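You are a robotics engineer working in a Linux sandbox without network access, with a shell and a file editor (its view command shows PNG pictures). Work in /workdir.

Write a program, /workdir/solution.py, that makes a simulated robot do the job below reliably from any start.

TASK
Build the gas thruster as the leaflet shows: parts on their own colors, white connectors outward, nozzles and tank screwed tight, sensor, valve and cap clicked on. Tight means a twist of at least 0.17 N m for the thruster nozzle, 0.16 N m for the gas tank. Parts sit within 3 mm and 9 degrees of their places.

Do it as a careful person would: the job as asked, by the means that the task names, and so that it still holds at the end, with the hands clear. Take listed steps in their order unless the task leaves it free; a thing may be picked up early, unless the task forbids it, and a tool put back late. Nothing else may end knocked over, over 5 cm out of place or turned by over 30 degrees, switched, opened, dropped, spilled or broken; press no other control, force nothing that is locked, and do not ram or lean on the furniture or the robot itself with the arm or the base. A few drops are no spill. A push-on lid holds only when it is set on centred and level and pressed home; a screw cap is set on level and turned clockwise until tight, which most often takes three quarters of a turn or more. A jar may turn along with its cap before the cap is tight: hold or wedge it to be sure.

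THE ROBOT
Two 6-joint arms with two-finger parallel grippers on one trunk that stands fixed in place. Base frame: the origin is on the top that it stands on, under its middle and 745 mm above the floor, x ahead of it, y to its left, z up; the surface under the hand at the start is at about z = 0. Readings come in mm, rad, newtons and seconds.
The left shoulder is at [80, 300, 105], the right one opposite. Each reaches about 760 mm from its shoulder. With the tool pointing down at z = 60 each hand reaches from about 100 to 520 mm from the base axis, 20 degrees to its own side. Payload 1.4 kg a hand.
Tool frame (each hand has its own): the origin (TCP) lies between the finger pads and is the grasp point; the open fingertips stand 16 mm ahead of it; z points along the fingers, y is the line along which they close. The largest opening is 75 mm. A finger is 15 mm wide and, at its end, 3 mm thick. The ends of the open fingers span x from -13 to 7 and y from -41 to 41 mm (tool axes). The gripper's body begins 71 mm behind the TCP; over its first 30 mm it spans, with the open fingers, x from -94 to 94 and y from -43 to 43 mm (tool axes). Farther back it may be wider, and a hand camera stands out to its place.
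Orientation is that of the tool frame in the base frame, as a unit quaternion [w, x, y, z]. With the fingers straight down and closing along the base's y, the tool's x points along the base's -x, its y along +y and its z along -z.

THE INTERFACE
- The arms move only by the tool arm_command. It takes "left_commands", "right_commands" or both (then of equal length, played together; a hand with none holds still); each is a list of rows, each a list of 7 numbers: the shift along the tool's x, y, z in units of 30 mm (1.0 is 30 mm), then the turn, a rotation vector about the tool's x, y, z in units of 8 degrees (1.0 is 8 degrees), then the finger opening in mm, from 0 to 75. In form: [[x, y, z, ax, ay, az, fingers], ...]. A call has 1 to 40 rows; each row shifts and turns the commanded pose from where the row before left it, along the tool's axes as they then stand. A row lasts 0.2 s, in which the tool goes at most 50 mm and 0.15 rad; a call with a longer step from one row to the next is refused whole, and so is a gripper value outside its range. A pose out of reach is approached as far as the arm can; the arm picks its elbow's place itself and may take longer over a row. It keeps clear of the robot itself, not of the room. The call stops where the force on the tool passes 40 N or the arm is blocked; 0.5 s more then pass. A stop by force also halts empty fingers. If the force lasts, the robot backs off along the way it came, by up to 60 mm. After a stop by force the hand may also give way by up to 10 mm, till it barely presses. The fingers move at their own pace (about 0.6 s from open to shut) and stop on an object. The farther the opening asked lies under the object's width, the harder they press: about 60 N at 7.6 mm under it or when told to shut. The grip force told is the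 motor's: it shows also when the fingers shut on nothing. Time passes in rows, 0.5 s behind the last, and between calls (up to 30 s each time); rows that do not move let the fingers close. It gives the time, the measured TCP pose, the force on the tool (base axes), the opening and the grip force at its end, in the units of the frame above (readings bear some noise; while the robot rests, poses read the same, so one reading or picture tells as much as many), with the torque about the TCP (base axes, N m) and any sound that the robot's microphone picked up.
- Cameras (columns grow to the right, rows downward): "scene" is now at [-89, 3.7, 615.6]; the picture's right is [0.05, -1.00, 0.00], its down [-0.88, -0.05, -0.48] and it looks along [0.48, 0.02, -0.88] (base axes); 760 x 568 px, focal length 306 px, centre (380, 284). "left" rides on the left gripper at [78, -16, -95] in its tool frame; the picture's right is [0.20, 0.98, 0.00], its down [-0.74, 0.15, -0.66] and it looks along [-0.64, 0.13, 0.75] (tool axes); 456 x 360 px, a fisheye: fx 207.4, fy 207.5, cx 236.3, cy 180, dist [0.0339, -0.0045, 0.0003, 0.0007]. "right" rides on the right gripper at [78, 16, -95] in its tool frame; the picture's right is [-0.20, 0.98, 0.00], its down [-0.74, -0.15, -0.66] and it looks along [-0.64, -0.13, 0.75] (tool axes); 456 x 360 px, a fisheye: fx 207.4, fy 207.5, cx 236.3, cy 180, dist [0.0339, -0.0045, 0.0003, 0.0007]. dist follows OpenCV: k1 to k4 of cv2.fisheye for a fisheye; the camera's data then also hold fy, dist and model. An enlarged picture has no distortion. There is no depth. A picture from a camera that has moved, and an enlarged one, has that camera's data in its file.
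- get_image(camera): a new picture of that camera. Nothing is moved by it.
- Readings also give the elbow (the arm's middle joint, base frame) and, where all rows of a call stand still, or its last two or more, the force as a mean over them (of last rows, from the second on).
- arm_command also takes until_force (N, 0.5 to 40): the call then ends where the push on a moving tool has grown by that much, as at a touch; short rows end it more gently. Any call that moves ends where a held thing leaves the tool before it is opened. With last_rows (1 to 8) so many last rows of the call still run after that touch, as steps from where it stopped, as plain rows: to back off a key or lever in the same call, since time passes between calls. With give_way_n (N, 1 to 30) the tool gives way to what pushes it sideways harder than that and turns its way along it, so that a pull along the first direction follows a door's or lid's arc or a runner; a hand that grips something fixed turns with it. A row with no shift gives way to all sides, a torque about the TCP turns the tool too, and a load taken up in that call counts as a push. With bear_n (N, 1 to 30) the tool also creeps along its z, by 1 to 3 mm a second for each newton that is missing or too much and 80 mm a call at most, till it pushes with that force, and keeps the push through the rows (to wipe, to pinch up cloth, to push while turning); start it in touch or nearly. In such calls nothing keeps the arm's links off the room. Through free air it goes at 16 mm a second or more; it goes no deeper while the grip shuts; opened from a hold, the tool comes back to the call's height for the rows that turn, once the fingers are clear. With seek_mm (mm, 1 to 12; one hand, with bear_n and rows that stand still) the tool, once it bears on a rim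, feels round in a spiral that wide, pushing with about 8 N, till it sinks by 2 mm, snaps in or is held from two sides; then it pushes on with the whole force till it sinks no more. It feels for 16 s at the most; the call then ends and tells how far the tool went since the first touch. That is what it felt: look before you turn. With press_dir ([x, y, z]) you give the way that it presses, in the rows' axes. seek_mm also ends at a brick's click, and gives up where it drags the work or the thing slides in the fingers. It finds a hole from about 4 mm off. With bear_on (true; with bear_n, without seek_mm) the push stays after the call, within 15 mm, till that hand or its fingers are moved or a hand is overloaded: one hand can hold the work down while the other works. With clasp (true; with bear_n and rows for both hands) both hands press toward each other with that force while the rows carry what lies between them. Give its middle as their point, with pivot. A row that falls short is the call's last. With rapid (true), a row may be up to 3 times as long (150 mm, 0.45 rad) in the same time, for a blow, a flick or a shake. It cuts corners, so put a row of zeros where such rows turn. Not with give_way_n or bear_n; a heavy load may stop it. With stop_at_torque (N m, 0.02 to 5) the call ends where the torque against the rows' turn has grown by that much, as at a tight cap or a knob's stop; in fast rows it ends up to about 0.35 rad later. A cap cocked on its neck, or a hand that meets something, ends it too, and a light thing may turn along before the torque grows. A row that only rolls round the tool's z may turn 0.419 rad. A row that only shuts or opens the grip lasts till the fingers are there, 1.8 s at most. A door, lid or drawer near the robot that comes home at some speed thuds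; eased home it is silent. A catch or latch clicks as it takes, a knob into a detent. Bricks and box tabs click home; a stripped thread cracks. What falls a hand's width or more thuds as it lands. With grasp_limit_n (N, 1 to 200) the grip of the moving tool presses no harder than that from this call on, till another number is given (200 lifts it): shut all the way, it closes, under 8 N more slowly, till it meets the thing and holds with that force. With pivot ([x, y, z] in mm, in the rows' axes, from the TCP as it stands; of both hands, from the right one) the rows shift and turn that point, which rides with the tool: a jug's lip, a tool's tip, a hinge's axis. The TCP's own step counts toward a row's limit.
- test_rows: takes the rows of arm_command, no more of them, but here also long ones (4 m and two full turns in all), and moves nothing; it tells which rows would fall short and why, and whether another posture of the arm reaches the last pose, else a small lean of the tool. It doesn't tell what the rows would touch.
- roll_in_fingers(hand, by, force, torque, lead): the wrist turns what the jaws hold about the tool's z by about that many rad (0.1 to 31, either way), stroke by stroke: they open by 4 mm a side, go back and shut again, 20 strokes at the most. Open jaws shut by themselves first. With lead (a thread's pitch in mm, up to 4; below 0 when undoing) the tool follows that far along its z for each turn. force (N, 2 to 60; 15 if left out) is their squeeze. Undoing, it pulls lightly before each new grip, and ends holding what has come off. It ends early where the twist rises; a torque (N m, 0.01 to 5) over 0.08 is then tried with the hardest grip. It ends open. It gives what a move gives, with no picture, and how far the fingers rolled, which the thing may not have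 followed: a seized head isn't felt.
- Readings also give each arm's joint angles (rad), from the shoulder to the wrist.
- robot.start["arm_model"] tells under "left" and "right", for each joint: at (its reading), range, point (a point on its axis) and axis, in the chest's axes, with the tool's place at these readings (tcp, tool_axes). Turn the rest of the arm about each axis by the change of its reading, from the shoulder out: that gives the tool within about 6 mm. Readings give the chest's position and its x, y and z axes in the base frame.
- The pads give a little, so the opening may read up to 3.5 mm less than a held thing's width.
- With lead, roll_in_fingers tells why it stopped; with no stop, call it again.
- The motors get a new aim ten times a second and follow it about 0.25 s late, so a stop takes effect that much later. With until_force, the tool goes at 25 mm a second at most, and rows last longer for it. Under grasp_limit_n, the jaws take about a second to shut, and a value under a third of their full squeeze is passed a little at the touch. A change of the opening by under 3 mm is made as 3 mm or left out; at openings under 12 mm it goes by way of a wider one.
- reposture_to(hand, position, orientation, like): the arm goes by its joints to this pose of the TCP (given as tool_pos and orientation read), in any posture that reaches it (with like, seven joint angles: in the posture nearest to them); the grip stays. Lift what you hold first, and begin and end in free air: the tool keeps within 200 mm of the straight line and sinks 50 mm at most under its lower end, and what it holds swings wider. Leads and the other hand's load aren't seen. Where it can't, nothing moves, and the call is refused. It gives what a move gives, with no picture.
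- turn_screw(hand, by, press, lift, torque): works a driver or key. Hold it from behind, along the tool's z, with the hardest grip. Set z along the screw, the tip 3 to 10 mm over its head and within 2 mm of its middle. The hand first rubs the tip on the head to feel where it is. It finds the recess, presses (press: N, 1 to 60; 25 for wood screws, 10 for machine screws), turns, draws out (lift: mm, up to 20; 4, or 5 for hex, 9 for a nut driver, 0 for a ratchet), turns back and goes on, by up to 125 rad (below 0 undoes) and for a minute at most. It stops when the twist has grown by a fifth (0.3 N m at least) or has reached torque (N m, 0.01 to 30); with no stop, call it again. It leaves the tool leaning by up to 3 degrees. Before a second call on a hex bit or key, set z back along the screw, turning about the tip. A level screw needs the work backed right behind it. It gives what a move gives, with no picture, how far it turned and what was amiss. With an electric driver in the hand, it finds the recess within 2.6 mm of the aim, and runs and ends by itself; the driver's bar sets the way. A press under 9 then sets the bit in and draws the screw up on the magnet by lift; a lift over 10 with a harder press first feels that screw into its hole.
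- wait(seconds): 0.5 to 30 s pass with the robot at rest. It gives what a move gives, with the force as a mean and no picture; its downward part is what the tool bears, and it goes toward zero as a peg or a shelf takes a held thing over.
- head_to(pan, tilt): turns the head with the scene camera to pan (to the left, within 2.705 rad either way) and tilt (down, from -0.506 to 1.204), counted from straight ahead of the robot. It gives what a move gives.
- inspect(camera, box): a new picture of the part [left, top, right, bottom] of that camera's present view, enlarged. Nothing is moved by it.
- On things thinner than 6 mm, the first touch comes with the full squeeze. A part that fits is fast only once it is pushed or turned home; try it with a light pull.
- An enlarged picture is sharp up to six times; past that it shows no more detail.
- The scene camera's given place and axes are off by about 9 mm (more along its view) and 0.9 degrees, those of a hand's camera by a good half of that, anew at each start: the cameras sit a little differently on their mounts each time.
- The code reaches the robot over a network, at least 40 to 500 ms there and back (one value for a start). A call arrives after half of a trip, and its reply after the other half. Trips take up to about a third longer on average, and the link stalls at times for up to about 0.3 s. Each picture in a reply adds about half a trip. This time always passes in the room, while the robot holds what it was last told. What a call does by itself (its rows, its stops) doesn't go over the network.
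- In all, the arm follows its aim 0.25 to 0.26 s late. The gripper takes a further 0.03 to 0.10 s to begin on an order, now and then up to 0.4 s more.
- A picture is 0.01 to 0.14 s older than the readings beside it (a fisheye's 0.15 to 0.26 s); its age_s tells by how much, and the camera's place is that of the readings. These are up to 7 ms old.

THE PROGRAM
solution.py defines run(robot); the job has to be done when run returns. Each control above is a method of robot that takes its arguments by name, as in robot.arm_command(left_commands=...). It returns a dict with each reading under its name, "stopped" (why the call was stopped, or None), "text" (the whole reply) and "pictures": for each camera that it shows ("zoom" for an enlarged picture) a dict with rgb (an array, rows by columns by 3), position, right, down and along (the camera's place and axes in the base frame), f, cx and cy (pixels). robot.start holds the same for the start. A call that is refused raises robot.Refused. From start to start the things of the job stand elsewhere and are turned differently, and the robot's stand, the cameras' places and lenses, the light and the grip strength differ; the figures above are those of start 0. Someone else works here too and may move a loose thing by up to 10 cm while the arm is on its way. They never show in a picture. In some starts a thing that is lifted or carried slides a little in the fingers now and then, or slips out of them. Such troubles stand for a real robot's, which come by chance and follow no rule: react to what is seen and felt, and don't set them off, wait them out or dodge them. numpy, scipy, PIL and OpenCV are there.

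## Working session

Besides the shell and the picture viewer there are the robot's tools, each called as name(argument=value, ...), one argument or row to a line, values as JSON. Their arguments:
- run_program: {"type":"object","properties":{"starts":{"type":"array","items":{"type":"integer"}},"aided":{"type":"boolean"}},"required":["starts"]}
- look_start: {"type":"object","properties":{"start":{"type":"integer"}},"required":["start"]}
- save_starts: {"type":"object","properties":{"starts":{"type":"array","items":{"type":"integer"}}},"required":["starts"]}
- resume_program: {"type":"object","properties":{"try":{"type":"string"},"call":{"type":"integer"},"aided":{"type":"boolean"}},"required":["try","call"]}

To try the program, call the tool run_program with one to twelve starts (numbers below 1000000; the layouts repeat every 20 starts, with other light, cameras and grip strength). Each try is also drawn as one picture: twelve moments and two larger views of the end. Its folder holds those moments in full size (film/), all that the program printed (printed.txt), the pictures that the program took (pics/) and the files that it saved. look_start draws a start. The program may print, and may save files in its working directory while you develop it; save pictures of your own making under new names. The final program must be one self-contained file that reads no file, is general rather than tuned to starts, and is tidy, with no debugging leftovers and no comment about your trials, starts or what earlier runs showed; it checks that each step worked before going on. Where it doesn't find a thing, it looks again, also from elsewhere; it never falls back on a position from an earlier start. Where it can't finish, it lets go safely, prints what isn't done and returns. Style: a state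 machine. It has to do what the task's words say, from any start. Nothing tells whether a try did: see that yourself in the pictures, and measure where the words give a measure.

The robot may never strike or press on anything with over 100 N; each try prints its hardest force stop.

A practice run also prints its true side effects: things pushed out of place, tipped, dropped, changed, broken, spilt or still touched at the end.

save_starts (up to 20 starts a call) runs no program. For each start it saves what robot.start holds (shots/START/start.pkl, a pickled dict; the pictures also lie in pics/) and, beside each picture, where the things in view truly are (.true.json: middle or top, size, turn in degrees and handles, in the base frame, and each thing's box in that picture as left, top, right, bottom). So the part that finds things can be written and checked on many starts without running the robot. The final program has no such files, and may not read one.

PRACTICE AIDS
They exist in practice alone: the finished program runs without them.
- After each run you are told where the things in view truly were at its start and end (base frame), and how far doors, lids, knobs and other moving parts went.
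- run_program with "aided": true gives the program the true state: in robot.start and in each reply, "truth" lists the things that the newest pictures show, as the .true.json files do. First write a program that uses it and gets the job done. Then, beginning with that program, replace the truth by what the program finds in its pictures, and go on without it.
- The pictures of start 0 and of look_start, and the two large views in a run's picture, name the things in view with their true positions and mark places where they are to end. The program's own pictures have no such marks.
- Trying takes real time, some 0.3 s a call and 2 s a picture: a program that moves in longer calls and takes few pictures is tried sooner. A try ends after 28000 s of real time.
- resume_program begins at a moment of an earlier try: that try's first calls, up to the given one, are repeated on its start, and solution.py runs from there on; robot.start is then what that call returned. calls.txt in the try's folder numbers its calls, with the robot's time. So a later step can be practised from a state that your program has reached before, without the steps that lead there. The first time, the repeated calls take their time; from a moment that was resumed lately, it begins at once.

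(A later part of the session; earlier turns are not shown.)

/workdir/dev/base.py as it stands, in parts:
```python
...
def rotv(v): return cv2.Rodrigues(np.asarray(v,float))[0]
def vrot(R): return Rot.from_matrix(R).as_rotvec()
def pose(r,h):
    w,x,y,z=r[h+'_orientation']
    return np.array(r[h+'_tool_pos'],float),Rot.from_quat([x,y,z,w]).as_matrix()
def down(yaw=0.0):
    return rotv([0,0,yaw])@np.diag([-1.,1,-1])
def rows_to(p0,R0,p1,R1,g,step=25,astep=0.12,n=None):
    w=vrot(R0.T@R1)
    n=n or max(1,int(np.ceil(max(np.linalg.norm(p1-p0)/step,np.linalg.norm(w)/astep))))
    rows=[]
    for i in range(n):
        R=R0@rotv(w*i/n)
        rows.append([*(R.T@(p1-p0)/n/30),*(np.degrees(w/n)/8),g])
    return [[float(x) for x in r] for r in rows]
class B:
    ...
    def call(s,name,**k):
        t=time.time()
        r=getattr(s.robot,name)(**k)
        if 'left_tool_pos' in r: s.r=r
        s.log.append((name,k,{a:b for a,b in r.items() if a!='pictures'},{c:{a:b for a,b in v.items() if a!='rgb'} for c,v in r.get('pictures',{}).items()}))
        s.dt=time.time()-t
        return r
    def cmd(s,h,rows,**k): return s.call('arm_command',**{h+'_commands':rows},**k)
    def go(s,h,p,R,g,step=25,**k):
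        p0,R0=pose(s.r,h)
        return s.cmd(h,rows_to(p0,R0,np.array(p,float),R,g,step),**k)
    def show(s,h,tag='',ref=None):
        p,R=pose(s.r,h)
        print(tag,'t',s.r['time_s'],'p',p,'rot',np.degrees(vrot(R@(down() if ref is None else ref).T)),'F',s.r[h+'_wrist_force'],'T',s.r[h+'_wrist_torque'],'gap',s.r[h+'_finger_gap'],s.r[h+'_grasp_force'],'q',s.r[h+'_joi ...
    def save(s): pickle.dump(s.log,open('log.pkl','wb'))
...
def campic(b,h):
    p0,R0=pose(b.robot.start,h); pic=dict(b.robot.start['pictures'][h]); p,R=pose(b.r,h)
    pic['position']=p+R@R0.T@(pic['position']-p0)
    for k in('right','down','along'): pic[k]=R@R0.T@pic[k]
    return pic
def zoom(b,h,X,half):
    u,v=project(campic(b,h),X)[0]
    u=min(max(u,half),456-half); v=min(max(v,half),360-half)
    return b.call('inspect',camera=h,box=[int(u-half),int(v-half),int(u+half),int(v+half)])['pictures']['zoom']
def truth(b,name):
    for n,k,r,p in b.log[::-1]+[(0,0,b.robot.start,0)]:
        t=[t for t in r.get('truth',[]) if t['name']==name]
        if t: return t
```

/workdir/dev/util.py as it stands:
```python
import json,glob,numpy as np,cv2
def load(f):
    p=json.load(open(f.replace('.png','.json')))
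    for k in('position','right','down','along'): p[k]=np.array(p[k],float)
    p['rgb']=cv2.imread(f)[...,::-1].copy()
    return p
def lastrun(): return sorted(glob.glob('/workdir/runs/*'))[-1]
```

View /workdir/pics/a.png

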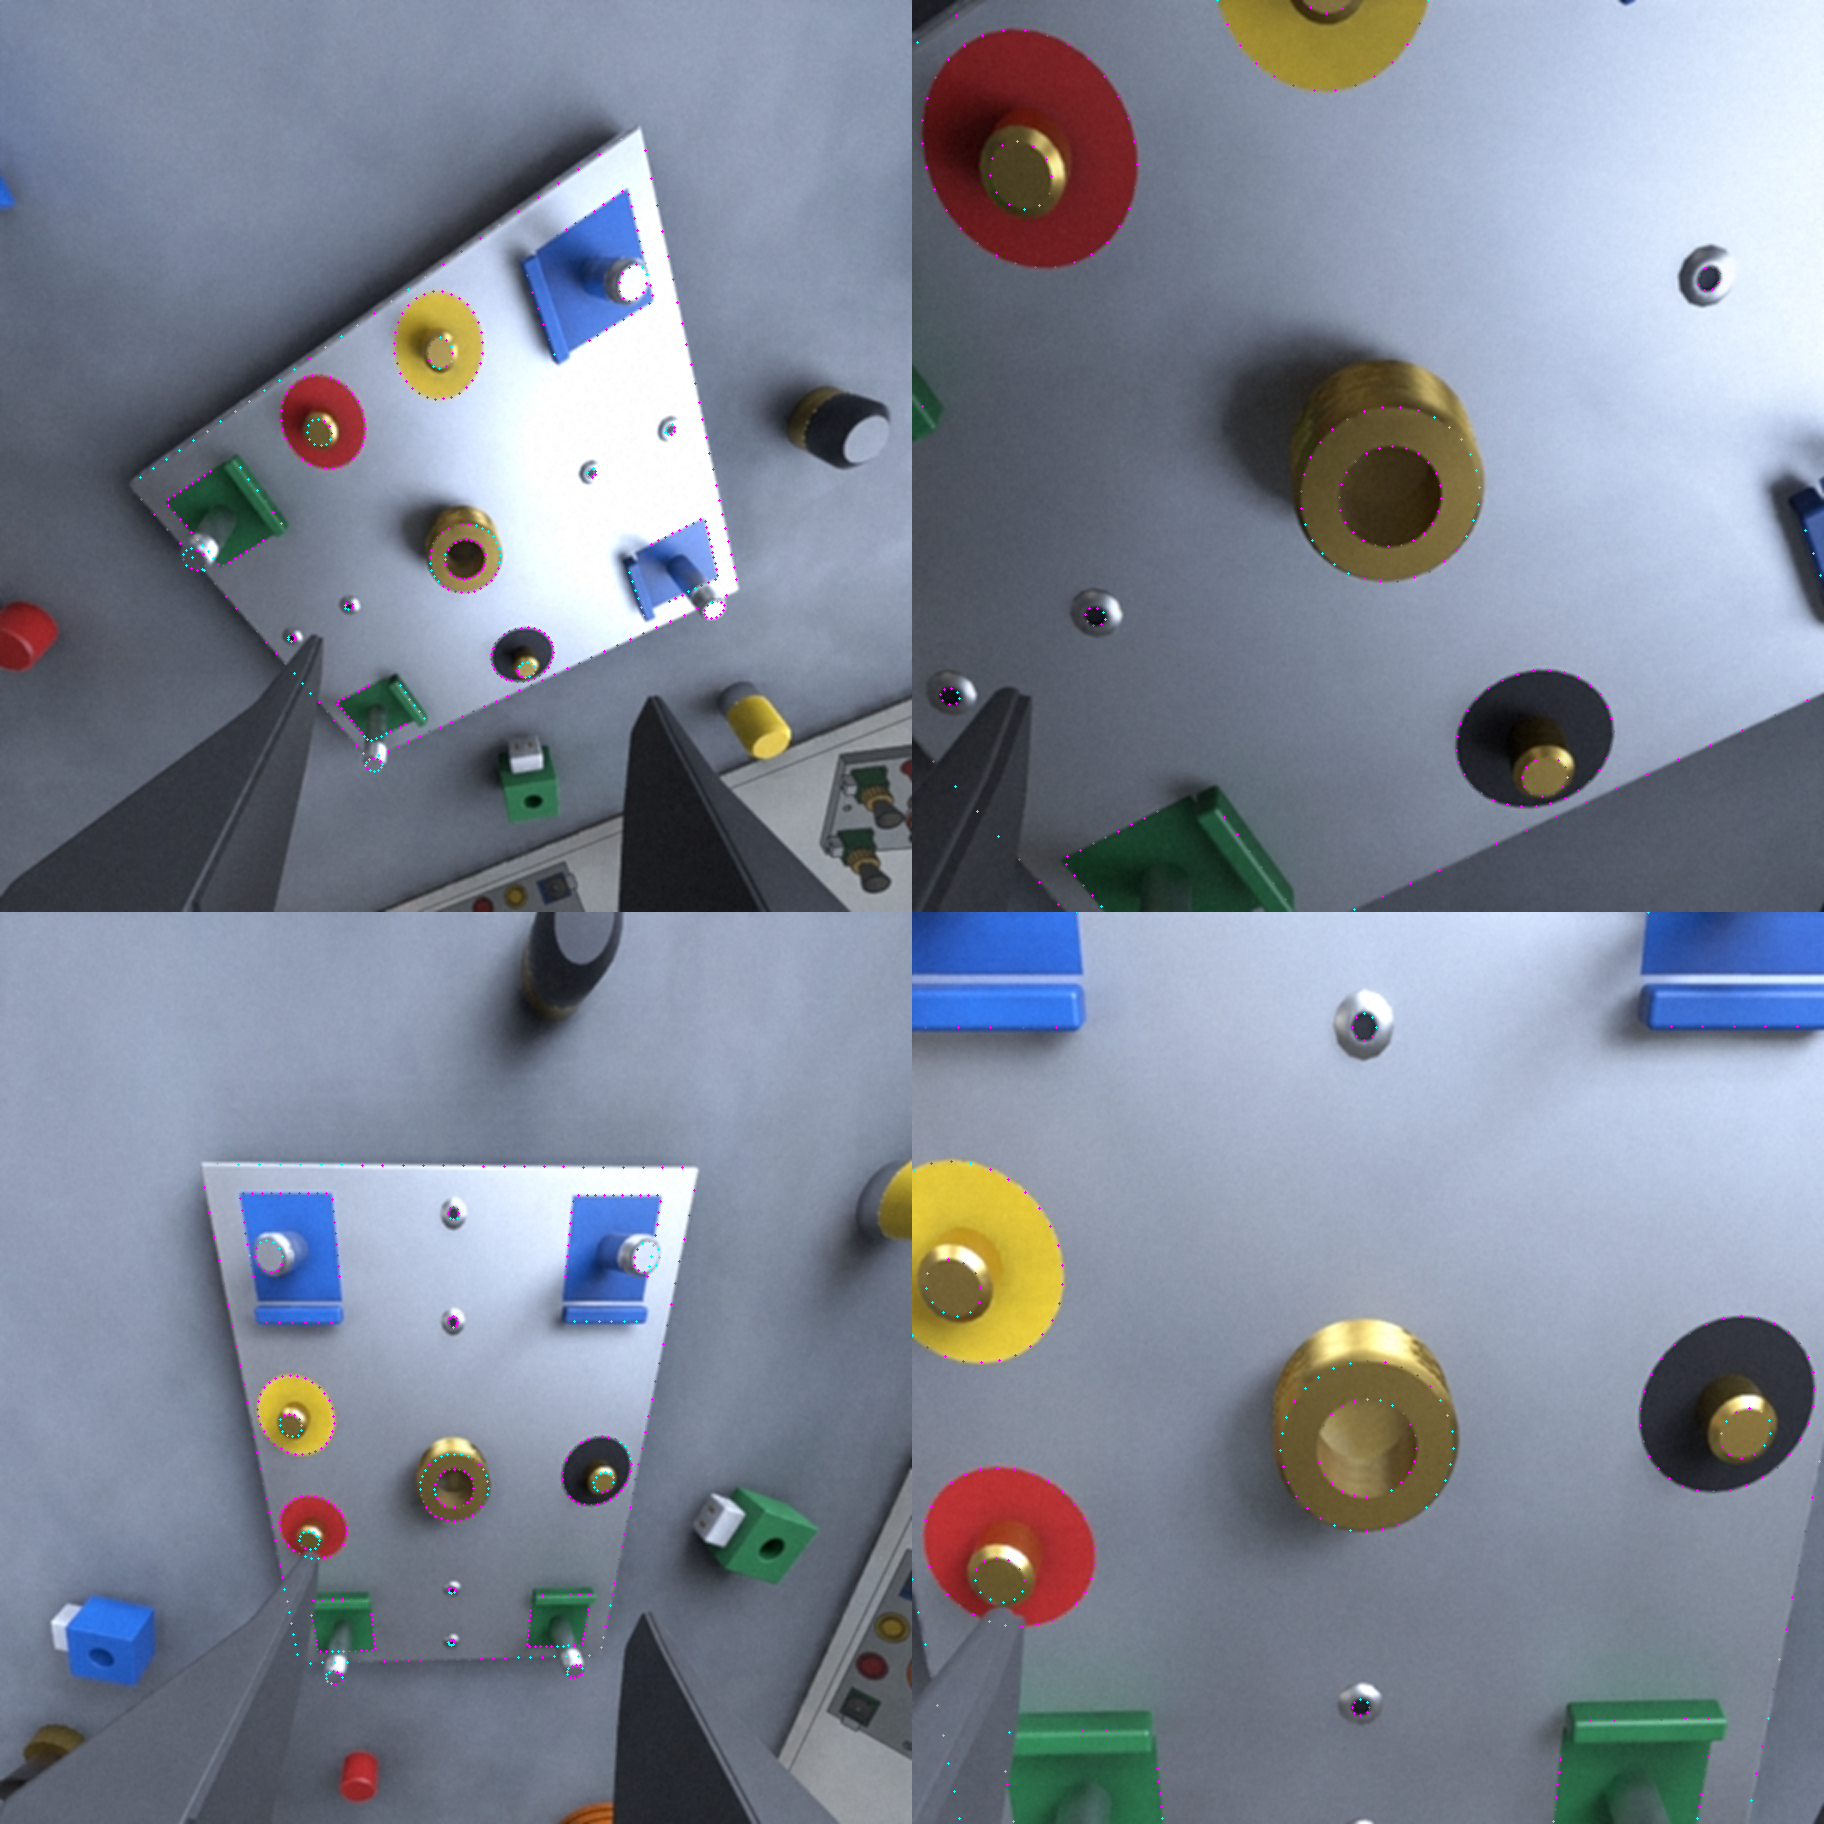

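```bash
cd /workdir; cat >> dev/base.py <<'E'
class Kin:
    def __init__(s,start,h):
        m=start['arm_model'][h]; idx=[0,1,3,4,5,6]; s.idx=idx
        C=np.array(start['chest axes']).T; c=np.array(start['chest position'])
        s.q0=np.array(m['at'])[idx]; s.lim=np.array(m['range'])[idx]
        s.pt=np.array(m['point'])[idx]@C.T+c; s.ax=np.array(m['axis'])[idx]@C.T; s.ax/=np.linalg.norm(s.ax,axis=1)[:,None]
        s.p=C@m['tcp']+c; s.R=Rot.from_matrix(C@np.array(m['tool_axes']).T).as_matrix()
    def fk(s,q):
        R=np.eye(3); t=np.zeros(3); P=[];A=[]
        for a,p,d in zip(s.ax,s.pt,q-s.q0):
            P.append(R@p+t); A.append(R@a); Q=rotv(a*d); t=t+R@(p-Q@p); R=R@Q
        return R@s.p+t,R@s.R,np.array(P),np.array(A)
    def ik(s,p,R,q=None):
        if q is None:
            q=np.array([np.arctan2(p[1]-s.pt[0,1],p[0]-s.pt[0,0])*s.ax[0,2],.4,1.5,1.1,1.57,0])
        for i in range(40):
            a,B,P,A=s.fk(q); e=np.r_[p-a,200*vrot(R@B.T)]
            if np.linalg.norm(e)<.05: break
            J=np.vstack([np.cross(A,a-P).T,200*A.T]); d=np.linalg.solve(J.T@J+25*np.eye(6),J.T@e)
            q=q+d*min(1,.5/abs(d).max())
        return q,np.linalg.norm(e)<.5 and (q>s.lim[:,0]+.05).all() and (q<s.lim[:,1]-.05).all()
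E
python3 - <<'E'
import sys; sys.path.insert(0,'dev')
from util import *; from base import *
st=pickle.load(open('shots/0/start.pkl','rb'))
L=pickle.load(open('runs/005_start0/log.pkl','rb'))
for h in('left','right'):
    K=Kin(st,h); E=[]
    for n,k,r,p in L:
        if n=='wait':
            a,R,_,_=K.fk(np.array(r[h+'_joint angles'])[K.idx]); b,S=pose(r,h); E.append([*(a-b),*np.degrees(vrot(R@S.T))])
    print(h,np.mean(E,0),np.std(E,0),np.abs(E).max(0))
    a,R,P,A=K.fk(np.array([0,0,np.pi/2,np.pi/2,np.pi/2,0])); print(a,R,P,A,sep='\n')
for s in range(0,20,3):
    st=pickle.load(open(f'shots/{s}/start.pkl','rb'))
    for h in('left','right'):
        p,R=pose(st,h); c=st['pictures'][h]
        print(s,h,R.T@(c['position']-p),R.T@c['along']*100,R.T@c['right']*100,c['f'],c['cx'],c['cy'],c['dist'],st['chest position'],st['pictures']['scene']['f'])
E
```

```text
left [ 0.14  0.2   0.22 -0.02 -0.01 -0.01] [0.23 0.25 0.3  0.06 0.09 0.09] [0.61 0.85 0.8  0.15 0.22 0.17]
[281.02 300.24 188.94]
[[-1.  0.  0.]
 [ 0.  1. -0.]
 [-0. -0. -1.]]
[[ 60.   300.2   64.3 ]
 [ 80.   300.14 105.2 ]
 [ 80.04 300.14 369.22]
 [324.99 300.2  429.27]
 [364.52 300.17 355.27]
 [325.03 300.24 319.93]]
[[ 0.  0. -1.]
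 [ 0.  1.  0.]
 [ 0.  1. -0.]
 [ 0.  1. -0.]
 [ 1. -0.  0.]
 [-0.  0.  1.]]
right [ 0.06  0.34  0.09  0.03 -0.05  0.01] [0.21 0.16 0.21 0.04 0.07 0.05] [0.53 0.79 0.58 0.11 0.16 0.14]
[ 280.99 -299.82  188.95]
[[-1. -0.  0.]
 [-0.  1.  0.]
 [-0.  0. -1.]]
[[  60.   -299.8    64.3 ]
 [  80.   -299.73  105.2 ]
 [  79.98 -299.77  369.19]
 [ 324.97 -299.75  429.22]
 [ 364.46 -299.78  355.25]
 [ 324.96 -299.78  319.96]]
[[ 0.  0.  1.]
 [-0.  1.  0.]
 [-0.  1.  0.]
 [-0.  1. -0.]
 [-1. -0. -0.]
 [ 0.  0. -1.]]
0 left [ 77.86 -15.99 -93.78] [-64.19  13.52  75.47] [20.51 97.88 -0.09] 207.4 236.3 180.0 [ 0.03 -0.    0.    0.  ] [0.0, 0.2, 105.2] 305.8
0 right [ 78.87  16.19 -95.06] [-64.35 -13.2   75.4 ] [-20.16  97.95  -0.05] 207.4 236.3 180.0 [ 0.03 -0.    0.    0.  ] [0.0, 0.2, 105.2] 305.8
3 left [ 77.79 -15.97 -93.92] [-64.38  13.48  75.32] [20.34 97.9  -0.13] 207.4 236.3 180.0 [ 0.03 -0.    0.    0.  ] [-0.1, 0.0, 105.1] 341.6
3 right [ 78.09  17.11 -95.08] [-64.49 -13.17  75.3 ] [-20.2   97.94  -0.16] 207.4 236.3 180.0 [ 0.03 -0.    0.    0.  ] [-0.1, 0.0, 105.1] 341.6
6 left [ 80.23 -16.66 -91.9 ] [-64.16  13.35  75.53] [20.31 97.91 -0.05] 207.4 236.3 180.0 [ 0.03 -0.    0.    0.  ] [0.1, 0.2, 105.0] 299.9
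6 right [ 78.82  15.93 -95.36] [-64.08 -13.46  75.59] [-20.4   97.9    0.14] 207.4 236.3 180.0 [ 0.03 -0.    0.    0.  ] [0.1, 0.2, 105.0] 299.9
9 left [ 78.1  -15.98 -93.88] [-64.22  13.38  75.48] [20.27 97.92 -0.12] 207.4 236.3 180.0 [ 0.03 -0.    0.    0.  ] [0.1, -0.1, 105.2] 312.0
9 right [ 78.6   15.43 -94.82] [-64.22 -13.18  75.51] [-20.19  97.95  -0.08] 207.4 236.3 180.0 [ 0.03 -0.    0.    0.  ] [0.1, -0.1, 105.2] 312.0
12 left [ 77.45 -16.33 -93.86] [-64.22  13.34  75.49] [20.29 97.93 -0.06] 207.4 236.3 180.0 [ 0.03 -0.    0.    0.  ] [0.0, 0.1, 104.9] 370.1
12 right [ 76.51  15.34 -95.15] [-64.19 -13.35  75.52] [-20.25  97.93   0.1 ] 207.4 236.3 180.0 [ 0.03 -0.    0.    0.  ] [0.0, 0.1, 104.9] 370.1
15 left [ 77.89 -16.27 -93.87] [-64.36  13.33  75.38] [20.27 97.92  0.01] 207.4 236.3 180.0 [ 0.03 -0.    0.    0.  ] [0.2, 0.1, 104.9] 298.5
15 right [ 77.07  16.88 -95.42] [-64.25 -13.39  75.46] [-20.26  97.93   0.13] 207.4 236.3 180.0 [ 0.03 -0.    0.    0.  ] [0.2, 0.1, 104.9] 298.5
18 left [ 78.02 -15.71 -93.91] [-64.29  13.33  75.42] [20.36 97.9   0.04] 207.4 236.3 180.0 [ 0.03 -0.    0.    0.  ] [-0.2, 0.1, 105.0] 380.3
18 right [ 77.66  15.29 -95.32] [-64.32 -13.31  75.4 ] [-20.35  97.91  -0.07] 207.4 236.3 180.0 [ 0.03 -0.    0.    0.  ] [-0.2, 0.1, 105.0] 380.3
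```

```bash
cd /workdir; python3 - <<'E'
import sys; sys.path.insert(0,'dev')
from util import *; from base import *
st=pickle.load(open('shots/0/start.pkl','rb'))
for run in ('004','005'):
  L=pickle.load(open(f'runs/{run}_start0/log.pkl','rb'))
  last=None
  for n,k,r,p in L:
    if 'left_tool_pos' in r: last=r
    if p:
        h=k['camera']
        if h=='scene': continue
        c=list(p.values())[0]; a,R=pose(last,h)
        K=Kin(st,h); b,S,_,_=K.fk(np.array(last[h+'_joint angles'])[K.idx])
        print(run,h,r['taken'] if 0 else '',R.T@(c['position']-a),R.T@c['along']*100,'fk',S.T@(c['position']-b),S.T@c['along']*100)
print(L[-1][2].keys(), L[-1][2]['taken'])
E
```

```text
004 left  [ 77.93 -16.05 -94.  ] [-64.21  13.42  75.48] fk [ 77.86 -16.14 -93.68] [-64.25  13.41  75.46]
004 left  [ 77.93 -16.05 -94.  ] [-64.21  13.42  75.48] fk [ 77.86 -16.14 -93.68] [-64.25  13.41  75.46]
004 left  [ 77.93 -16.05 -94.  ] [-64.21  13.42  75.48] fk [ 77.86 -16.14 -93.68] [-64.25  13.41  75.46]
004 left  [ 77.96 -15.8  -94.06] [-64.14  13.49  75.52] fk [ 77.91 -15.85 -93.94] [-64.11  13.4   75.56]
004 left  [ 77.96 -15.8  -94.06] [-64.14  13.49  75.52] fk [ 77.91 -15.85 -93.94] [-64.11  13.4   75.56]
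004 left  [ 77.96 -15.8  -94.06] [-64.14  13.49  75.52] fk [ 77.91 -15.85 -93.94] [-64.11  13.4   75.56]
004 left  [ 77.88 -16.51 -93.88] [-64.17  13.38  75.51] fk [ 77.73 -16.28 -93.48] [-64.25  13.31  75.46]
004 left  [ 77.88 -16.51 -93.88] [-64.17  13.38  75.51] fk [ 77.73 -16.28 -93.48] [-64.25  13.31  75.46]
004 left  [ 77.88 -16.51 -93.88] [-64.18  13.38  75.51] fk [ 77.73 -16.28 -93.48] [-64.26  13.31  75.46]
004 left  [ 78.01 -16.3  -93.6 ] [-64.25  13.48  75.43] fk [ 77.97 -16.27 -94.01] [-64.29  13.39  75.41]
004 left  [ 78.01 -16.3  -93.6 ] [-64.25  13.48  75.43] fk [ 77.97 -16.27 -94.01] [-64.29  13.39  75.41]
004 left  [ 78.01 -16.3  -93.6 ] [-64.25  13.48  75.43] fk [ 77.97 -16.27 -94.01] [-64.29  13.39  75.41]
004 left  [ 77.93 -16.26 -94.  ] [-64.19  13.45  75.49] fk [ 77.63 -16.07 -93.8 ] [-64.21  13.43  75.47]
004 left  [ 77.93 -16.26 -94.  ] [-64.19  13.45  75.49] fk [ 77.63 -16.07 -93.8 ] [-64.21  13.43  75.47]
004 left  [ 77.93 -16.26 -94.  ] [-64.19  13.45  75.49] fk [ 77.63 -16.07 -93.8 ] [-64.21  13.43  75.47]
004 left  [ 78.17 -16.04 -93.83] [-64.3   13.51  75.39] fk [ 78.25 -16.23 -93.81] [-64.24  13.45  75.45]
004 left  [ 78.17 -16.04 -93.83] [-64.3   13.51  75.39] fk [ 78.25 -16.23 -93.81] [-64.24  13.45  75.45]
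004 left  [ 78.17 -16.04 -93.83] [-64.3   13.51  75.39] fk [ 78.25 -16.23 -93.81] [-64.24  13.45  75.45]
004 left  [ 78.13 -15.98 -94.07] [-64.36  13.19  75.4 ] fk [ 77.85 -16.35 -93.77] [-64.17  13.46  75.51]
004 left  [ 78.13 -15.98 -94.07] [-64.36  13.19  75.4 ] fk [ 77.85 -16.35 -93.77] [-64.17  13.46  75.51]
004 left  [ 78.13 -15.98 -94.07] [-64.36  13.19  75.4 ] fk [ 77.85 -16.35 -93.77] [-64.17  13.46  75.51]
004 left  [ 77.9  -15.98 -93.63] [-64.22  13.51  75.45] fk [ 78.   -16.1  -93.33] [-64.13  13.37  75.55]
004 left  [ 77.9  -15.98 -93.63] [-64.22  13.51  75.45] fk [ 78.   -16.1  -93.33] [-64.13  13.37  75.55]
004 left  [ 77.9  -15.98 -93.63] [-64.22  13.51  75.45] fk [ 78.   -16.1  -93.33] [-64.13  13.37  75.55]
004 left  [ 78.   -16.36 -93.44] [-63.84  13.53  75.77] fk [ 77.93 -16.55 -93.2 ] [-63.91  13.3   75.76]
004 left  [ 77.81 -15.98 -93.91] [-64.12  13.32  75.58] fk [ 77.86 -16.75 -93.99] [-64.34  13.29  75.39]
004 left  [ 78.26 -16.17 -93.91] [-64.27  13.33  75.45] fk [ 77.91 -16.68 -93.71] [-64.25  13.41  75.46]
004 left  [ 77.93 -16.49 -93.71] [-64.22  13.52  75.45] fk [ 78.12 -16.61 -93.44] [-64.16  13.36  75.53]
005 left  [ 78.06 -16.27 -93.82] [-64.23  13.55  75.44] fk [ 77.98 -16.14 -93.53] [-64.15  13.42  75.52]
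005 left  [ 77.68 -15.6  -94.11] [-64.24  13.43  75.45] fk [ 78.33 -15.89 -93.96] [-64.25  13.44  75.44]
005 left  [ 78.29 -15.96 -94.11] [-64.19  13.58  75.48] fk [ 78.53 -16.42 -93.83] [-64.21  13.35  75.5 ]
005 left  [ 77.83 -16.17 -93.98] [-64.18  13.44  75.5 ] fk [ 78.03 -16.14 -93.58] [-64.22  13.38  75.48]
005 left  [ 77.92 -15.91 -93.65] [-64.38  13.35  75.35] fk [ 77.64 -16.32 -93.33] [-64.13  13.53  75.53]
005 left  [ 77.9  -15.87 -94.03] [-64.26  13.37  75.44] fk [ 77.99 -16.01 -93.44] [-64.22  13.52  75.45]
005 left  [ 78.43 -15.63 -93.93] [-64.29  13.32  75.42] fk [ 78.84 -16.16 -93.67] [-64.02  13.58  75.61]
005 left  [ 77.72 -16.04 -93.96] [-64.12  13.46  75.54] fk [ 77.69 -16.46 -93.52] [-64.25  13.32  75.46]
005 left  [ 77.98 -16.02 -94.1 ] [-64.34  13.31  75.38] fk [ 78.01 -16.4  -94.04] [-64.26  13.53  75.41]
005 left  [ 78.06 -16.03 -93.8 ] [-64.38  13.51  75.31] fk [ 77.89 -16.48 -93.8 ] [-64.3   13.39  75.41]
005 left  [ 78.46 -16.14 -93.71] [-64.38  13.58  75.31] fk [ 78.75 -16.11 -93.86] [-64.12  13.72  75.5 ]
005 left  [ 77.94 -15.92 -93.7 ] [-64.29  13.51  75.39] fk [ 77.92 -16.49 -93.41] [-64.12  13.3   75.58]
005 left  [ 77.58 -16.17 -94.16] [-64.13  13.37  75.54] fk [ 77.86 -16.2  -93.78] [-64.16  13.35  75.52]
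005 left  [ 77.47 -15.75 -93.94] [-64.12  13.6   75.51] fk [ 78.08 -16.18 -94.14] [-64.32  13.31  75.4 ]
005 left  [ 78.27 -16.04 -94.15] [-64.19  13.51  75.48] fk [ 78.88 -16.25 -93.87] [-64.    13.48  75.64]
005 left  [ 78.07 -15.95 -93.87] [-64.22  13.43  75.46] fk [ 77.9  -16.11 -93.72] [-64.1   13.5   75.55]
005 left  [ 77.8  -15.84 -94.16] [-64.17  13.39  75.51] fk [ 77.93 -16.28 -94.08] [-64.18  13.4   75.51]
005 left  [ 77.75 -15.75 -94.16] [-64.16  13.4   75.53] fk [ 78.07 -15.96 -93.64] [-64.21  13.52  75.46]
005 left  [ 78.28 -15.86 -94.08] [-64.25  13.4   75.45] fk [ 78.44 -15.93 -93.94] [-64.22  13.52  75.46]
005 right  [ 78.92  16.56 -95.18] [-64.32 -13.16  75.44] fk [ 78.96  15.87 -94.66] [-64.25 -13.23  75.49]
005 right  [ 78.03  17.63 -95.11] [-64.33 -13.19  75.41] fk [ 78.23  17.52 -94.89] [-64.33 -13.13  75.43]
005 right  [ 78.71  16.37 -95.42] [-64.24 -13.11  75.51] fk [ 78.43  16.14 -95.34] [-64.47 -13.19  75.3 ]
005 right  [ 78.68  17.04 -95.35] [-64.24 -13.3   75.48] fk [ 78.96  16.57 -94.95] [-64.23 -13.25  75.49]
005 right  [ 77.79  17.25 -94.85] [-64.44 -13.02  75.35] fk [ 78.09  17.32 -94.61] [-64.4  -13.21  75.35]
005 right  [ 78.76  16.74 -95.45] [-64.3  -13.15  75.44] fk [ 78.86  16.48 -95.33] [-64.21 -13.23  75.51]
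005 right  [ 78.58  16.47 -95.27] [-64.24 -13.1   75.51] fk [ 78.53  16.54 -94.74] [-64.27 -13.24  75.45]
005 right  [ 78.97  16.21 -95.28] [-64.29 -13.21  75.44] fk [ 78.77  16.23 -95.02] [-64.35 -13.11  75.4 ]
005 right  [ 78.42  17.18 -95.06] [-64.35 -13.14  75.41] fk [ 78.76  17.01 -94.92] [-64.23 -13.21  75.5 ]
005 right  [ 78.83  16.51 -95.5 ] [-64.35 -13.22  75.41] fk [ 79.05  16.29 -95.52] [-64.23 -13.26  75.5 ]
005 right  [ 79.15  16.26 -94.86] [-64.34 -13.24  75.39] fk [ 78.76  16.01 -94.79] [-64.36 -13.17  75.39]
005 right  [ 78.51  16.77 -95.3 ] [-64.2  -13.09  75.54] fk [ 78.82  16.68 -94.96] [-64.22 -13.19  75.5 ]
005 right  [ 77.92  16.92 -94.98] [-64.37 -13.    75.43] fk [ 78.06  17.11 -94.74] [-64.28 -13.24  75.46]
005 right  [ 78.52  16.42 -95.28] [-64.25 -13.29  75.48] fk [ 78.79  15.95 -94.82] [-64.25 -13.24  75.49]Traceback (most recent call last):
  File "<stdin>", line 15, in <module>
KeyError: 'taken'
```

```bash
cd /workdir; cat > dev/e4.py <<'E'
def run(robot):
    b=B(robot); rng=np.random.default_rng(1)
    t=truth(b,'thruster manifold')[0]; M=np.array(t['centre'],float); M[2]=14
    lf=[t for t in truth(b,'leaflet')][0]; a=np.radians(lf['yaw']); nrm=np.array([-np.sin(a),np.cos(a),0]); L0=np.array(lf['centre'])-96*nrm
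    for h in ('left','right'):
        K=Kin(robot.start,h); base=K.pt[0]
        home=pose(b.r,h)
        p,R=home; b.go(h,[p[0],p[1],150],R@rotv([0,-.2,0]),75)
        poses=[]
        for i in range(20000):
            r=rng.uniform(150,520); az=rng.uniform(-1.3,1.3); z=rng.uniform(135,170)
            p=np.array([base[0]+r*np.cos(az),base[1]+r*np.sin(az),z])
            if (p-L0)@nrm>-50 or p[1]*np.sign(base[1])<-60 or abs(p[1])>550: continue
            R=down(az)@rotv([0,-np.radians(rng.choice([0,0,10,25,40])),0])@rotv([np.radians(rng.choice([0,0,-15,15])),0,0])@rotv([0,0,rng.uniform(-1.8,1.8)])
            q,ok=K.ik(p,R)
            if not ok: continue
            d=R.T@(M-p)-[78,0,-95]; d/=np.linalg.norm(d)
            if d@[-.2,0,.98]<.55 or d[0]<-.55: continue
            if np.linalg.norm(M-p)>450 or (p+R@[78,0,-95]-L0)@nrm>-30: continue
            poses.append((az,p,R,q))
            if len(poses)==28: break
        cur=np.array(b.r[h+'_joint angles'])[K.idx]
        while poses:
            j=int(np.argmin([np.abs(x[3]-cur).sum() for x in poses])); az,p,R,q=poses.pop(j)
            p0,R0=pose(b.r,h); rows=[]; n=int(np.abs(q-cur).max()/.09)+3
            a0,B0=K.fk(cur)[:2]
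            for k in range(1,n+1):
                a1,B1=K.fk(cur+(q-cur)*k/n)[:2]; a1[2]=max(a1[2],135); rows+=rows_to(a0,B0,a1,B1,75,step=45,astep=.145); a0,B0=a1,B1
            if len(rows)>40: continue
            r=b.call('test_rows',**{h+'_commands':rows})
            if 'short' in r['text'] and 'no row' not in r['text'].lower(): print(r['text'])
            b.cmd(h,rows); b.call('wait',seconds=.6); b.show(h,'v',R)
            cur=np.array(b.r[h+'_joint angles'])[K.idx]
            d=np.linalg.norm(campic(b,h)['position']-M)
            zoom(b,h,M,min(120,max(40,207*125/d)))
        print(r['text'],r.keys())
        b.go(h,[300,base[1]*1.2,150],down()@rotv([0,-.1,0]),75,step=40)
    b.save()
E
cat dev/base.py dev/e4.py > solution.py
```

```text
(no output)
```

run_program(
  starts=[0,12,26],
  aided=true,
)

```text
start 0: the program ran to its end; ended at 236 s after 228 calls; force stops 0; side effects: none; picture: runs/006_start0/film.png
truly, at the start (base frame, mm): thruster manifold middle [353.0, 74.0, 24.0], turned -91.0 degrees; blue valve coil middle [364.0, 248.0, 12.0], turned 1.0 degrees; blue valve coil middle [210.0, 10.0, 12.0], turned 163.0 degrees; green valve coil middle [465.0, 48.0, 12.0], turned 161.0 degrees; green valve coil middle [270.0, -259.0, 12.0], turned 58.0 degrees; bronze filter middle [425.0, 430.0, 18.0], turned -13.0 degrees; heater collar middle [441.0, -151.0, 14.0], turned -121.0 degrees; thruster nozzle middle [317.0, 300.0, 17.0], turned -169.0 degrees; thruster nozzle middle [245.0, 369.0, 17.0], turned 15.0 degrees; thruster nozzle middle [160.0, -58.0, 17.0], turned -139.0 degrees; thruster nozzle middle [424.0, -313.0, 17.0], turned -108.0 degrees; gas tank middle [155.0, -185.0, 49.0], turned 10.0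 degrees; pressure sensor middle [482.0, 146.0, 17.0], turned 150.0 degrees; relief valve middle [380.0, 190.0, 14.0], turned -137.0 degrees; fill port cap middle [304.0, -82.0, 10.0], turned -146.0 degrees; leaflet middle [620.0, 101.0, 133.0], turned -89.0 degrees
truly, at the end (base frame, mm): thruster manifold middle [353.0, 74.0, 24.0], turned -91.0 degrees; blue valve coil middle [364.0, 248.0, 12.0], turned 1.0 degrees; blue valve coil middle [210.0, 10.0, 12.0], turned 163.0 degrees; green valve coil middle [465.0, 48.0, 12.0], turned 161.0 degrees; green valve coil middle [270.0, -259.0, 12.0], turned 58.0 degrees; bronze filter middle [425.0, 430.0, 18.0], turned -13.0 degrees; heater collar middle [441.0, -151.0, 14.0], turned -121.0 degrees; thruster nozzle middle [317.0, 300.0, 17.0], turned -169.0 degrees; thruster nozzle middle [245.0, 369.0, 17.0], turned 15.0 degrees; thruster nozzle middle [160.0, -58.0, 17.0], turned -139.0 degrees; thruster nozzle middle [424.0, -313.0, 17.0], turned -108.0 degrees; gas tank middle [155.0, -185.0, 49.0], turned 10.0 degrees; pressure sensor middle [482.0, 146.0, 17.0], turned 150.0 degrees; relief valve middle [380.0, 190.0, 14.0], turned -137.0 degrees; fill port cap middle [304.0, -82.0, 10.0], turned -146.0 degrees; yellow plug middle [293.0, -638.0, 7.0], turned -90.0 degrees
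, 0.1, 1.2] T [-0.04, 0.01, -0.02] gap 75.0 0.1 q [0.878, -0.557, 0.0, 2.258, 0.759, 1.417, 1.112] None dt 0.84
v t 182.9 p [ 168.8 -174.   168.4] rot [ 0.58 -0.52  0.31] F [0.7, -0.9, 1.5] T [0.05, 0.01, 0.03] gap 75.0 0.0 q [1.026, -0.923, 0.0, 2.281, 1.119, 1.943, 0.913] None dt 1.71
v t 187.1 p [159.5  47.  140.8] rot [-0.76  0.43 -0.54] F [-1.0, -1.5, -0.3] T [-0.04, -0.01, -0.04] gap 75.0 0.1 q [1.223, -0.117, 0.0, 1.986, 0.592, 1.529, 0.412] None dt 0.69
v t 191.1 p [202.4   9.5 142.9] rot [ 0.43 -0.16  0.54] F [0.6, 1.2, 1.5] T [0.01, 0.02, 0.02] gap 75.0 0.2 q [1.192, -0.209, 0.0, 2.063, 0.585, 1.602, -0.284] None dt 1.02
v t 194.4 p [300.   31.3 141.3] rot [ 0.11 -0.28  0.28] F [-1.3, -1.6, -0.3] T [-0.03, -0.03, 0.03] gap 75.0 0.0 q [1.1, 0.101, 0.0, 1.791, 0.585, 1.929, -0.124] None dt 0.82
v t 198.6 p [ 460.3 -147.   154.2] rot [-0.12  0.14 -0.53] F [-2.2, -0.5, -0.6] T [-0.03, 0.0, -0.03] gap 75.0 0.0 q [0.318, 0.112, 0.0, 1.717, 0.627, 1.283, -0.684] None dt 1.24
v t 202.5 p [ 343.3 -266.1  153.9] rot [ 0.2  -0.04  0.27] F [-0.4, 0.1, -0.4] T [-0.03, -0.03, 0.04] gap 75.0 0.0 q [0.009, 0.073, 0.0, 1.63, 1.293, 1.288, -0.356] None dt 1.03
v t 206.3 p [ 312.5 -249.4  149.2] rot [ 0.04 -0.07 -0.19] F [0.6, 0.3, 1.0] T [-0.01, 0.03, 0.02] gap 75.0 0.0 q [0.175, -0.532, 0.0, 2.229, 0.747, 1.552, 0.066] None dt 0.69
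v t 212.3 p [182.  -52.6 163.5] rot [ 0.2  -0.02 -0.22] F [0.1, -1.2, -0.4] T [0.04, 0.01, 0.01] gap 75.0 0.1 q [1.326, -0.367, 0.0, 2.065, 1.014, 1.662, -1.459] None dt 0.54
v t 215.9 p [238.7  57.7 163. ] rot [-0.27 -0.06  0.35] F [-0.8, -1.1, -0.1] T [0.01, 0.05, 0.0] gap 75.0 0.2 q [1.257, -0.093, 0.0, 1.991, 0.553, 1.667, -1.546] None dt 1.76
v t 220.5 p [192.6 -89.2 164. ] rot [-0.31 -0.41 -0.16] F [-0.3, -0.7, -0.6] T [0.02, -0.03, 0.02] gap 75.0 0.0 q [1.192, -0.096, 0.0, 1.763, 1.475, 1.58, -1.59] None dt 0.74
v t 223.4 p [225.9 -27.9 150.8] rot [-0.04  0.36  0.24] F [-0.4, -1.2, -0.9] T [-0.02, 0.03, 0.0] gap 75.0 0.0 q [1.159, 0.169, 0.0, 1.538, 1.438, 1.566, -1.592] None dt 0.73
v t 227.2 p [ 168.9 -166.3  160.3] rot [ 0.51  0.42 -0.14] F [1.0, 0.8, 0.7] T [0.04, 0.02, 0.05] gap 75.0 0.0 q [1.429, -0.428, 0.0, 2.096, 1.457, 1.874, -1.201] None dt 1.55
v t 230.8 p [ 204.6 -164.2  158.6] rot [-0.7  -0.29  0.2 ] F [-1.7, 0.1, 0.0] T [-0.03, 0.02, -0.05] gap 75.0 0.1 q [1.225, -0.906, 0.0, 2.421, 0.99, 1.869, -1.347] None dt 0.82
every row is in reach dict_keys(['stopped', 'text', 'every row is in reach', 'truth', 'pictures'])

start 12: the program ran to its end; ended at 240 s after 228 calls; force stops 0; side effects: none; picture: runs/006_start12/film.png
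truly, at the start (base frame, mm): thruster manifold middle [330.0, 107.0, 24.0], turned -179.0 degrees; blue valve coil middle [568.0, 372.0, 12.0], turned 143.0 degrees; blue valve coil middle [312.0, 236.0, 12.0], turned 37.0 degrees; green valve coil middle [155.0, -105.0, 12.0], turned 48.0 degrees; green valve coil middle [335.0, -343.0, 12.0], turned 5.0 degrees; bronze filter middle [296.0, 392.0, 18.0], turned 154.0 degrees; heater collar middle [151.0, 42.0, 14.0], turned 75.0 degrees; thruster nozzle middle [322.0, 322.0, 17.0], turned -10.0 degrees; thruster nozzle middle [400.0, 323.0, 17.0], turned 35.0 degrees; thruster nozzle middle [236.0, -162.0, 17.0], turned -103.0 degrees; thruster nozzle middle [360.0, -240.0, 17.0], turned -88.0 degrees; gas tank middle [278.0, -233.0, 49.0], turned -133.0 degrees; pressure sensor middle [371.0, 412.0, 17.0], turned -85.0 degrees; relief valve middle [204.0, 233.0, 14.0], turned -54.0 degrees; fill port cap middle [408.0, 6.0, 10.0], turned 25.0 degrees; leaflet middle [547.0, 98.0, 133.0], turned -86.0 degrees
truly, at the end (base frame, mm): thruster manifold middle [330.0, 107.0, 24.0], turned -179.0 degrees; blue valve coil middle [568.0, 372.0, 12.0], turned 143.0 degrees; blue valve coil middle [312.0, 236.0, 12.0], turned 37.0 degrees; green valve coil middle [155.0, -105.0, 12.0], turned 48.0 degrees; green valve coil middle [335.0, -343.0, 12.0], turned 5.0 degrees; bronze filter middle [296.0, 392.0, 18.0], turned 154.0 degrees; heater collar middle [151.0, 42.0, 14.0], turned 75.0 degrees; thruster nozzle middle [322.0, 322.0, 17.0], turned -10.0 degrees; thruster nozzle middle [400.0, 323.0, 17.0], turned 35.0 degrees; thruster nozzle middle [236.0, -162.0, 17.0], turned -103.0 degrees; thruster nozzle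 middle [360.0, -240.0, 17.0], turned -88.0 degrees; gas tank middle [278.0, -233.0, 49.0], turned -133.0 degrees; pressure sensor middle [371.0, 412.0, 17.0], turned -85.0 degrees; relief valve middle [204.0, 233.0, 14.0], turned -54.0 degrees; fill port cap middle [408.0, 6.0, 10.0], turned 25.0 degrees; yellow plug middle [243.0, -588.0, 7.0], turned -90.0 degrees
150.7] rot [0.78 0.14 0.46] F [-0.3, 1.1, 1.2] T [-0.01, 0.0, 0.01] gap 75.0 0.1 q [0.714, -0.504, 0.0, 2.22, 0.723, 1.618, -0.333] None dt 0.87
v t 184.4 p [ 314.9 -248.3  146.2] rot [-0.54  0.   -0.27] F [0.8, 0.5, 0.1] T [-0.04, 0.0, 0.0] gap 75.0 0.1 q [0.187, -0.52, 0.0, 2.234, 0.731, 1.567, 0.07] None dt 1.12
v t 188.9 p [ 157.  -163.4  148.5] rot [ 0.12 -0.5  -0.1 ] F [1.0, 0.0, 0.8] T [0.01, -0.06, -0.01] gap 75.0 0.1 q [0.641, -0.705, 0.0, 2.238, 1.185, 1.442, 0.766] None dt 0.86
v t 192.8 p [177.9 -55.2 162.9] rot [ 0.12  0.22 -0.19] F [0.2, 0.1, 1.4] T [0.03, 0.03, 0.02] gap 75.0 0.0 q [0.883, -0.552, 0.0, 2.26, 0.75, 1.419, 1.108] None dt 1.07
v t 196.9 p [ 169.3 -176.3  168.9] rot [0.58 0.   0.28] F [1.1, -0.7, 0.5] T [0.04, 0.0, 0.01] gap 75.0 0.1 q [0.997, -0.927, 0.0, 2.276, 1.122, 1.916, 0.894] None dt 1.35
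v t 201.2 p [143.5 -48.1 150.5] rot [-0.61 -0.   -0.43] F [0.7, -1.7, 0.3] T [-0.02, 0.01, 0.01] gap 75.0 0.1 q [1.286, -0.325, 0.0, 2.025, 1.025, 1.85, 1.047] None dt 0.91
v t 205.6 p [156.6  51.8 144.8] rot [0.06 0.   0.25] F [-0.2, -1.2, -1.0] T [-0.04, -0.01, -0.06] gap 75.0 0.1 q [1.236, -0.117, 0.0, 1.979, 0.581, 1.527, 0.408] None dt 1.02
v t 210.4 p [361.9 -67.9 141.1] rot [-0.12 -0.32  0.24] F [0.0, 0.4, 0.6] T [-0.05, -0.01, 0.04] gap 75.0 0.1 q [0.387, -0.012, 0.0, 1.986, 0.543, 1.145, 0.92] None dt 0.59
v t 214.7 p [400.5  -2.5 142.9] rot [0.03 0.46 0.12] F [-0.9, -0.8, -0.2] T [0.0, 0.02, 0.0] gap 75.0 0.0 q [0.588, 0.117, 0.0, 1.861, 0.476, 1.482, 1.548] None dt 0.93
v t 218.5 p [ 383.1 -155.6  138.1] rot [ 0.03 -0.3   0.18] F [1.8, 1.3, 1.6] T [-0.01, -0.03, 0.02] gap 75.0 0.0 q [0.267, -0.087, 0.0, 1.957, 0.834, 1.51, 1.578] None dt 1.17
v t 223.0 p [ 317.8 -136.2  163.4] rot [ 0.3  -0.17 -0.56] F [-1.3, -2.3, -0.6] T [0.0, -0.03, -0.01] gap 75.0 0.0 q [0.421, 0.138, 0.0, 1.527, 1.473, 1.567, 1.464] None dt 0.88
v t 227.4 p [203.6 -17.1 139.9] rot [ 0.07  0.22 -0.23] F [0.3, -1.7, 0.5] T [0.0, 0.0, 0.01] gap 75.0 0.1 q [0.96, 0.164, 0.0, 1.588, 1.391, 1.567, 1.562] None dt 0.94
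v t 231.8 p [ 290.3 -193.7  164.1] rot [-0.4  -0.09  0.27] F [1.0, 0.8, 1.3] T [0.01, -0.02, -0.03] gap 75.0 0.0 q [0.288, 0.019, 0.0, 1.651, 1.475, 1.578, 1.011] None dt 1.69
v t 237.8 p [ 338.4 -268.5  158. ] rot [ 0.09 -0.04  0.12] F [0.2, 0.3, -0.1] T [-0.01, -0.02, 0.0] gap 75.0 0.1 q [0.002, 0.056, 0.0, 1.634, 1.307, 1.29, -0.361] None dt 0.82
every row is in reach dict_keys(['stopped', 'text', 'every row is in reach', 'truth', 'pictures'])

start 26: the program ran to its end; ended at 337 s after 228 calls; force stops 0; side effects: none; picture: runs/006_start26/film.png
truly, at the start (base frame, mm): thruster manifold middle [178.0, 125.0, 24.0], turned 47.0 degrees; blue valve coil middle [435.0, 76.0, 12.0], turned -103.0 degrees; blue valve coil middle [310.0, 300.0, 12.0], turned 155.0 degrees; green valve coil middle [164.0, -241.0, 12.0], turned -111.0 degrees; green valve coil middle [346.0, -332.0, 12.0], turned 118.0 degrees; bronze filter middle [328.0, 383.0, 18.0], turned -131.0 degrees; heater collar middle [124.0, -163.0, 14.0], turned -160.0 degrees; thruster nozzle middle [377.0, 266.0, 17.0], turned 172.0 degrees; thruster nozzle middle [313.0, 546.0, 17.0], turned 173.0 degrees; thruster nozzle middle [342.0, 42.0, 17.0], turned -85.0 degrees; thruster nozzle middle [362.0, 121.0, 17.0], turned 131.0 degrees; gas tank middle [464.0, -213.0, 49.0], turned 180.0 degrees; pressure sensor middle [446.0, 278.0, 17.0], turned -142.0 degrees; fill port cap middle [334.0, -225.0, 10.0], turned -105.0 degrees; leaflet middle [579.0, 103.0, 133.0], turned -89.0 degrees; yellow plug middle [243.0, -588.0, 7.0], turned -90.0 degrees
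truly, at the end (base frame, mm): thruster manifold middle [178.0, 125.0, 24.0], turned 47.0 degrees; blue valve coil middle [435.0, 76.0, 12.0], turned -103.0 degrees; blue valve coil middle [310.0, 300.0, 12.0], turned 155.0 degrees; green valve coil middle [164.0, -241.0, 12.0], turned -111.0 degrees; green valve coil middle [346.0, -332.0, 12.0], turned 118.0 degrees; bronze filter middle [328.0, 383.0, 18.0], turned -131.0 degrees; heater collar middle [124.0, -163.0, 14.0], turned -160.0 degrees; thruster nozzle middle [377.0, 266.0, 17.0], turned 172.0 degrees; thruster nozzle middle [313.0, 546.0, 17.0], turned 173.0 degrees; thruster nozzle middle [342.0, 42.0, 17.0], turned -85.0 degrees; thruster nozzle middle [362.0, 121.0, 17.0], turned 131.0 degrees; gas tank middle [464.0, -213.0, 49.0], turned 180.0 degrees; pressure sensor middle [446.0, 278.0, 17.0], turned -142.0 degrees; relief valve middle [143.0, 393.0, 14.0], turned 50.0 degrees; fill port cap middle [334.0, -225.0, 10.0], turned -105.0 degrees; yellow plug middle [243.0, -588.0, 7.0], turned -90.0 degrees
  147.6] rot [-0.23  0.22  0.49] F [0.2, 0.1, -0.5] T [0.01, 0.02, 0.04] gap 75.0 0.0 q [0.534, 0.339, 0.0, 1.34, 1.47, 1.573, 0.475] None dt 1.83
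v t 256.7 p [264.6 -70.  159.5] rot [ 0.09 -0.24 -0.38] F [1.6, 1.0, 1.4] T [0.02, 0.0, 0.02] gap 75.0 0.1 q [0.73, 0.237, 0.0, 1.422, 1.478, 1.571, 0.923] None dt 1.21
v t 262.3 p [ 314.6 -134.1  162.7] rot [-0.46  0.13  0.52] F [1.2, 1.9, 1.3] T [0.03, 0.0, 0.03] gap 75.0 0.1 q [0.436, 0.141, 0.0, 1.522, 1.484, 1.576, 1.463] None dt 1.21
v t 267.7 p [204.7 -18.3 138.8] rot [ 0.45 -0.5  -0.7 ] F [1.4, 0.5, 0.7] T [0.01, 0.08, -0.01] gap 75.0 0.1 q [0.958, 0.15, 0.0, 1.611, 1.372, 1.574, 1.569] None dt 1.06
v t 273.2 p [174.8 -46.2 153.7] rot [-0.05  0.34 -0.01] F [1.8, 1.9, 0.8] T [0.0, 0.06, 0.01] gap 75.0 0.1 q [1.145, -0.363, 0.0, 2.07, 1.002, 1.829, 1.534] None dt 1.09
v t 278.9 p [142.8 -47.8 151.2] rot [ 0.13 -0.22  0.05] F [1.1, 0.2, -1.1] T [0.04, -0.03, -0.04] gap 75.0 0.1 q [1.286, -0.339, 0.0, 2.037, 1.009, 1.845, 1.037] None dt 1.64
v t 284.8 p [ 168.3 -174.7  170.6] rot [-0.1  -0.22  0.13] F [0.0, 0.8, -0.2] T [-0.03, -0.05, -0.07] gap 75.0 0.1 q [1.035, -0.911, 0.0, 2.262, 1.138, 1.95, 0.922] None dt 0.99
v t 292.4 p [ 196.7 -239.   139.3] rot [-0.78  0.45  0.79] F [-0.3, 0.7, 0.5] T [-0.05, 0.05, 0.08] gap 75.0 0.0 q [-0.314, -1.035, 0.0, 2.461, 1.169, 1.133, 0.838] None dt 1.07
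v t 300.4 p [358.4  -5.3 149.9] rot [ 1.02 -0.52 -0.87] F [-0.8, -1.4, -0.2] T [0.03, 0.02, 0.03] gap 75.0 0.1 q [0.583, 0.56, 0.0, 1.068, 1.377, 1.269, 0.89] None dt 0.88
v t 305.3 p [297.3  27.4 144.1] rot [-0.61  0.76 -0.21] F [3.4, 1.1, 0.4] T [0.03, 0.03, -0.03] gap 75.0 0.0 q [0.756, 0.545, 0.0, 1.107, 1.384, 1.281, 0.731] None dt 1.02
v t 314.3 p [174.   26.2 164.3] rot [-0.   -0.26  0.1 ] F [1.0, 0.7, 1.1] T [-0.02, 0.02, -0.01] gap 75.0 0.0 q [1.391, -0.07, 0.0, 1.817, 0.962, 1.641, -1.29] None dt 1.87
v t 319.4 p [183.6 -51.2 167. ] rot [ 0.42 -0.03  0.14] F [-0.6, 1.6, 1.4] T [-0.04, 0.0, -0.02] gap 75.0 0.1 q [1.319, -0.365, 0.0, 2.053, 1.019, 1.658, -1.473] None dt 1.00
v t 324.6 p [ 147.4 -117.7  162.8] rot [ 0.33 -0.17  0.04] F [0.1, 0.9, -0.3] T [0.0, -0.02, 0.0] gap 75.0 0.0 q [1.457, -0.663, 0.0, 2.217, 1.169, 1.71, -1.44] None dt 1.00
v t 329.9 p [129.5 -91.  154.5] rot [-0.41 -0.1   0.06] F [0.1, 0.8, 0.9] T [-0.03, -0.02, 0.01] gap 75.0 0.1 q [1.609, -0.785, 0.0, 2.389, 0.88, 1.799, -1.196] None dt 1.04
every row is in reach dict_keys(['stopped', 'text', 'every row is in reach', 'truth', 'pictures'])
```

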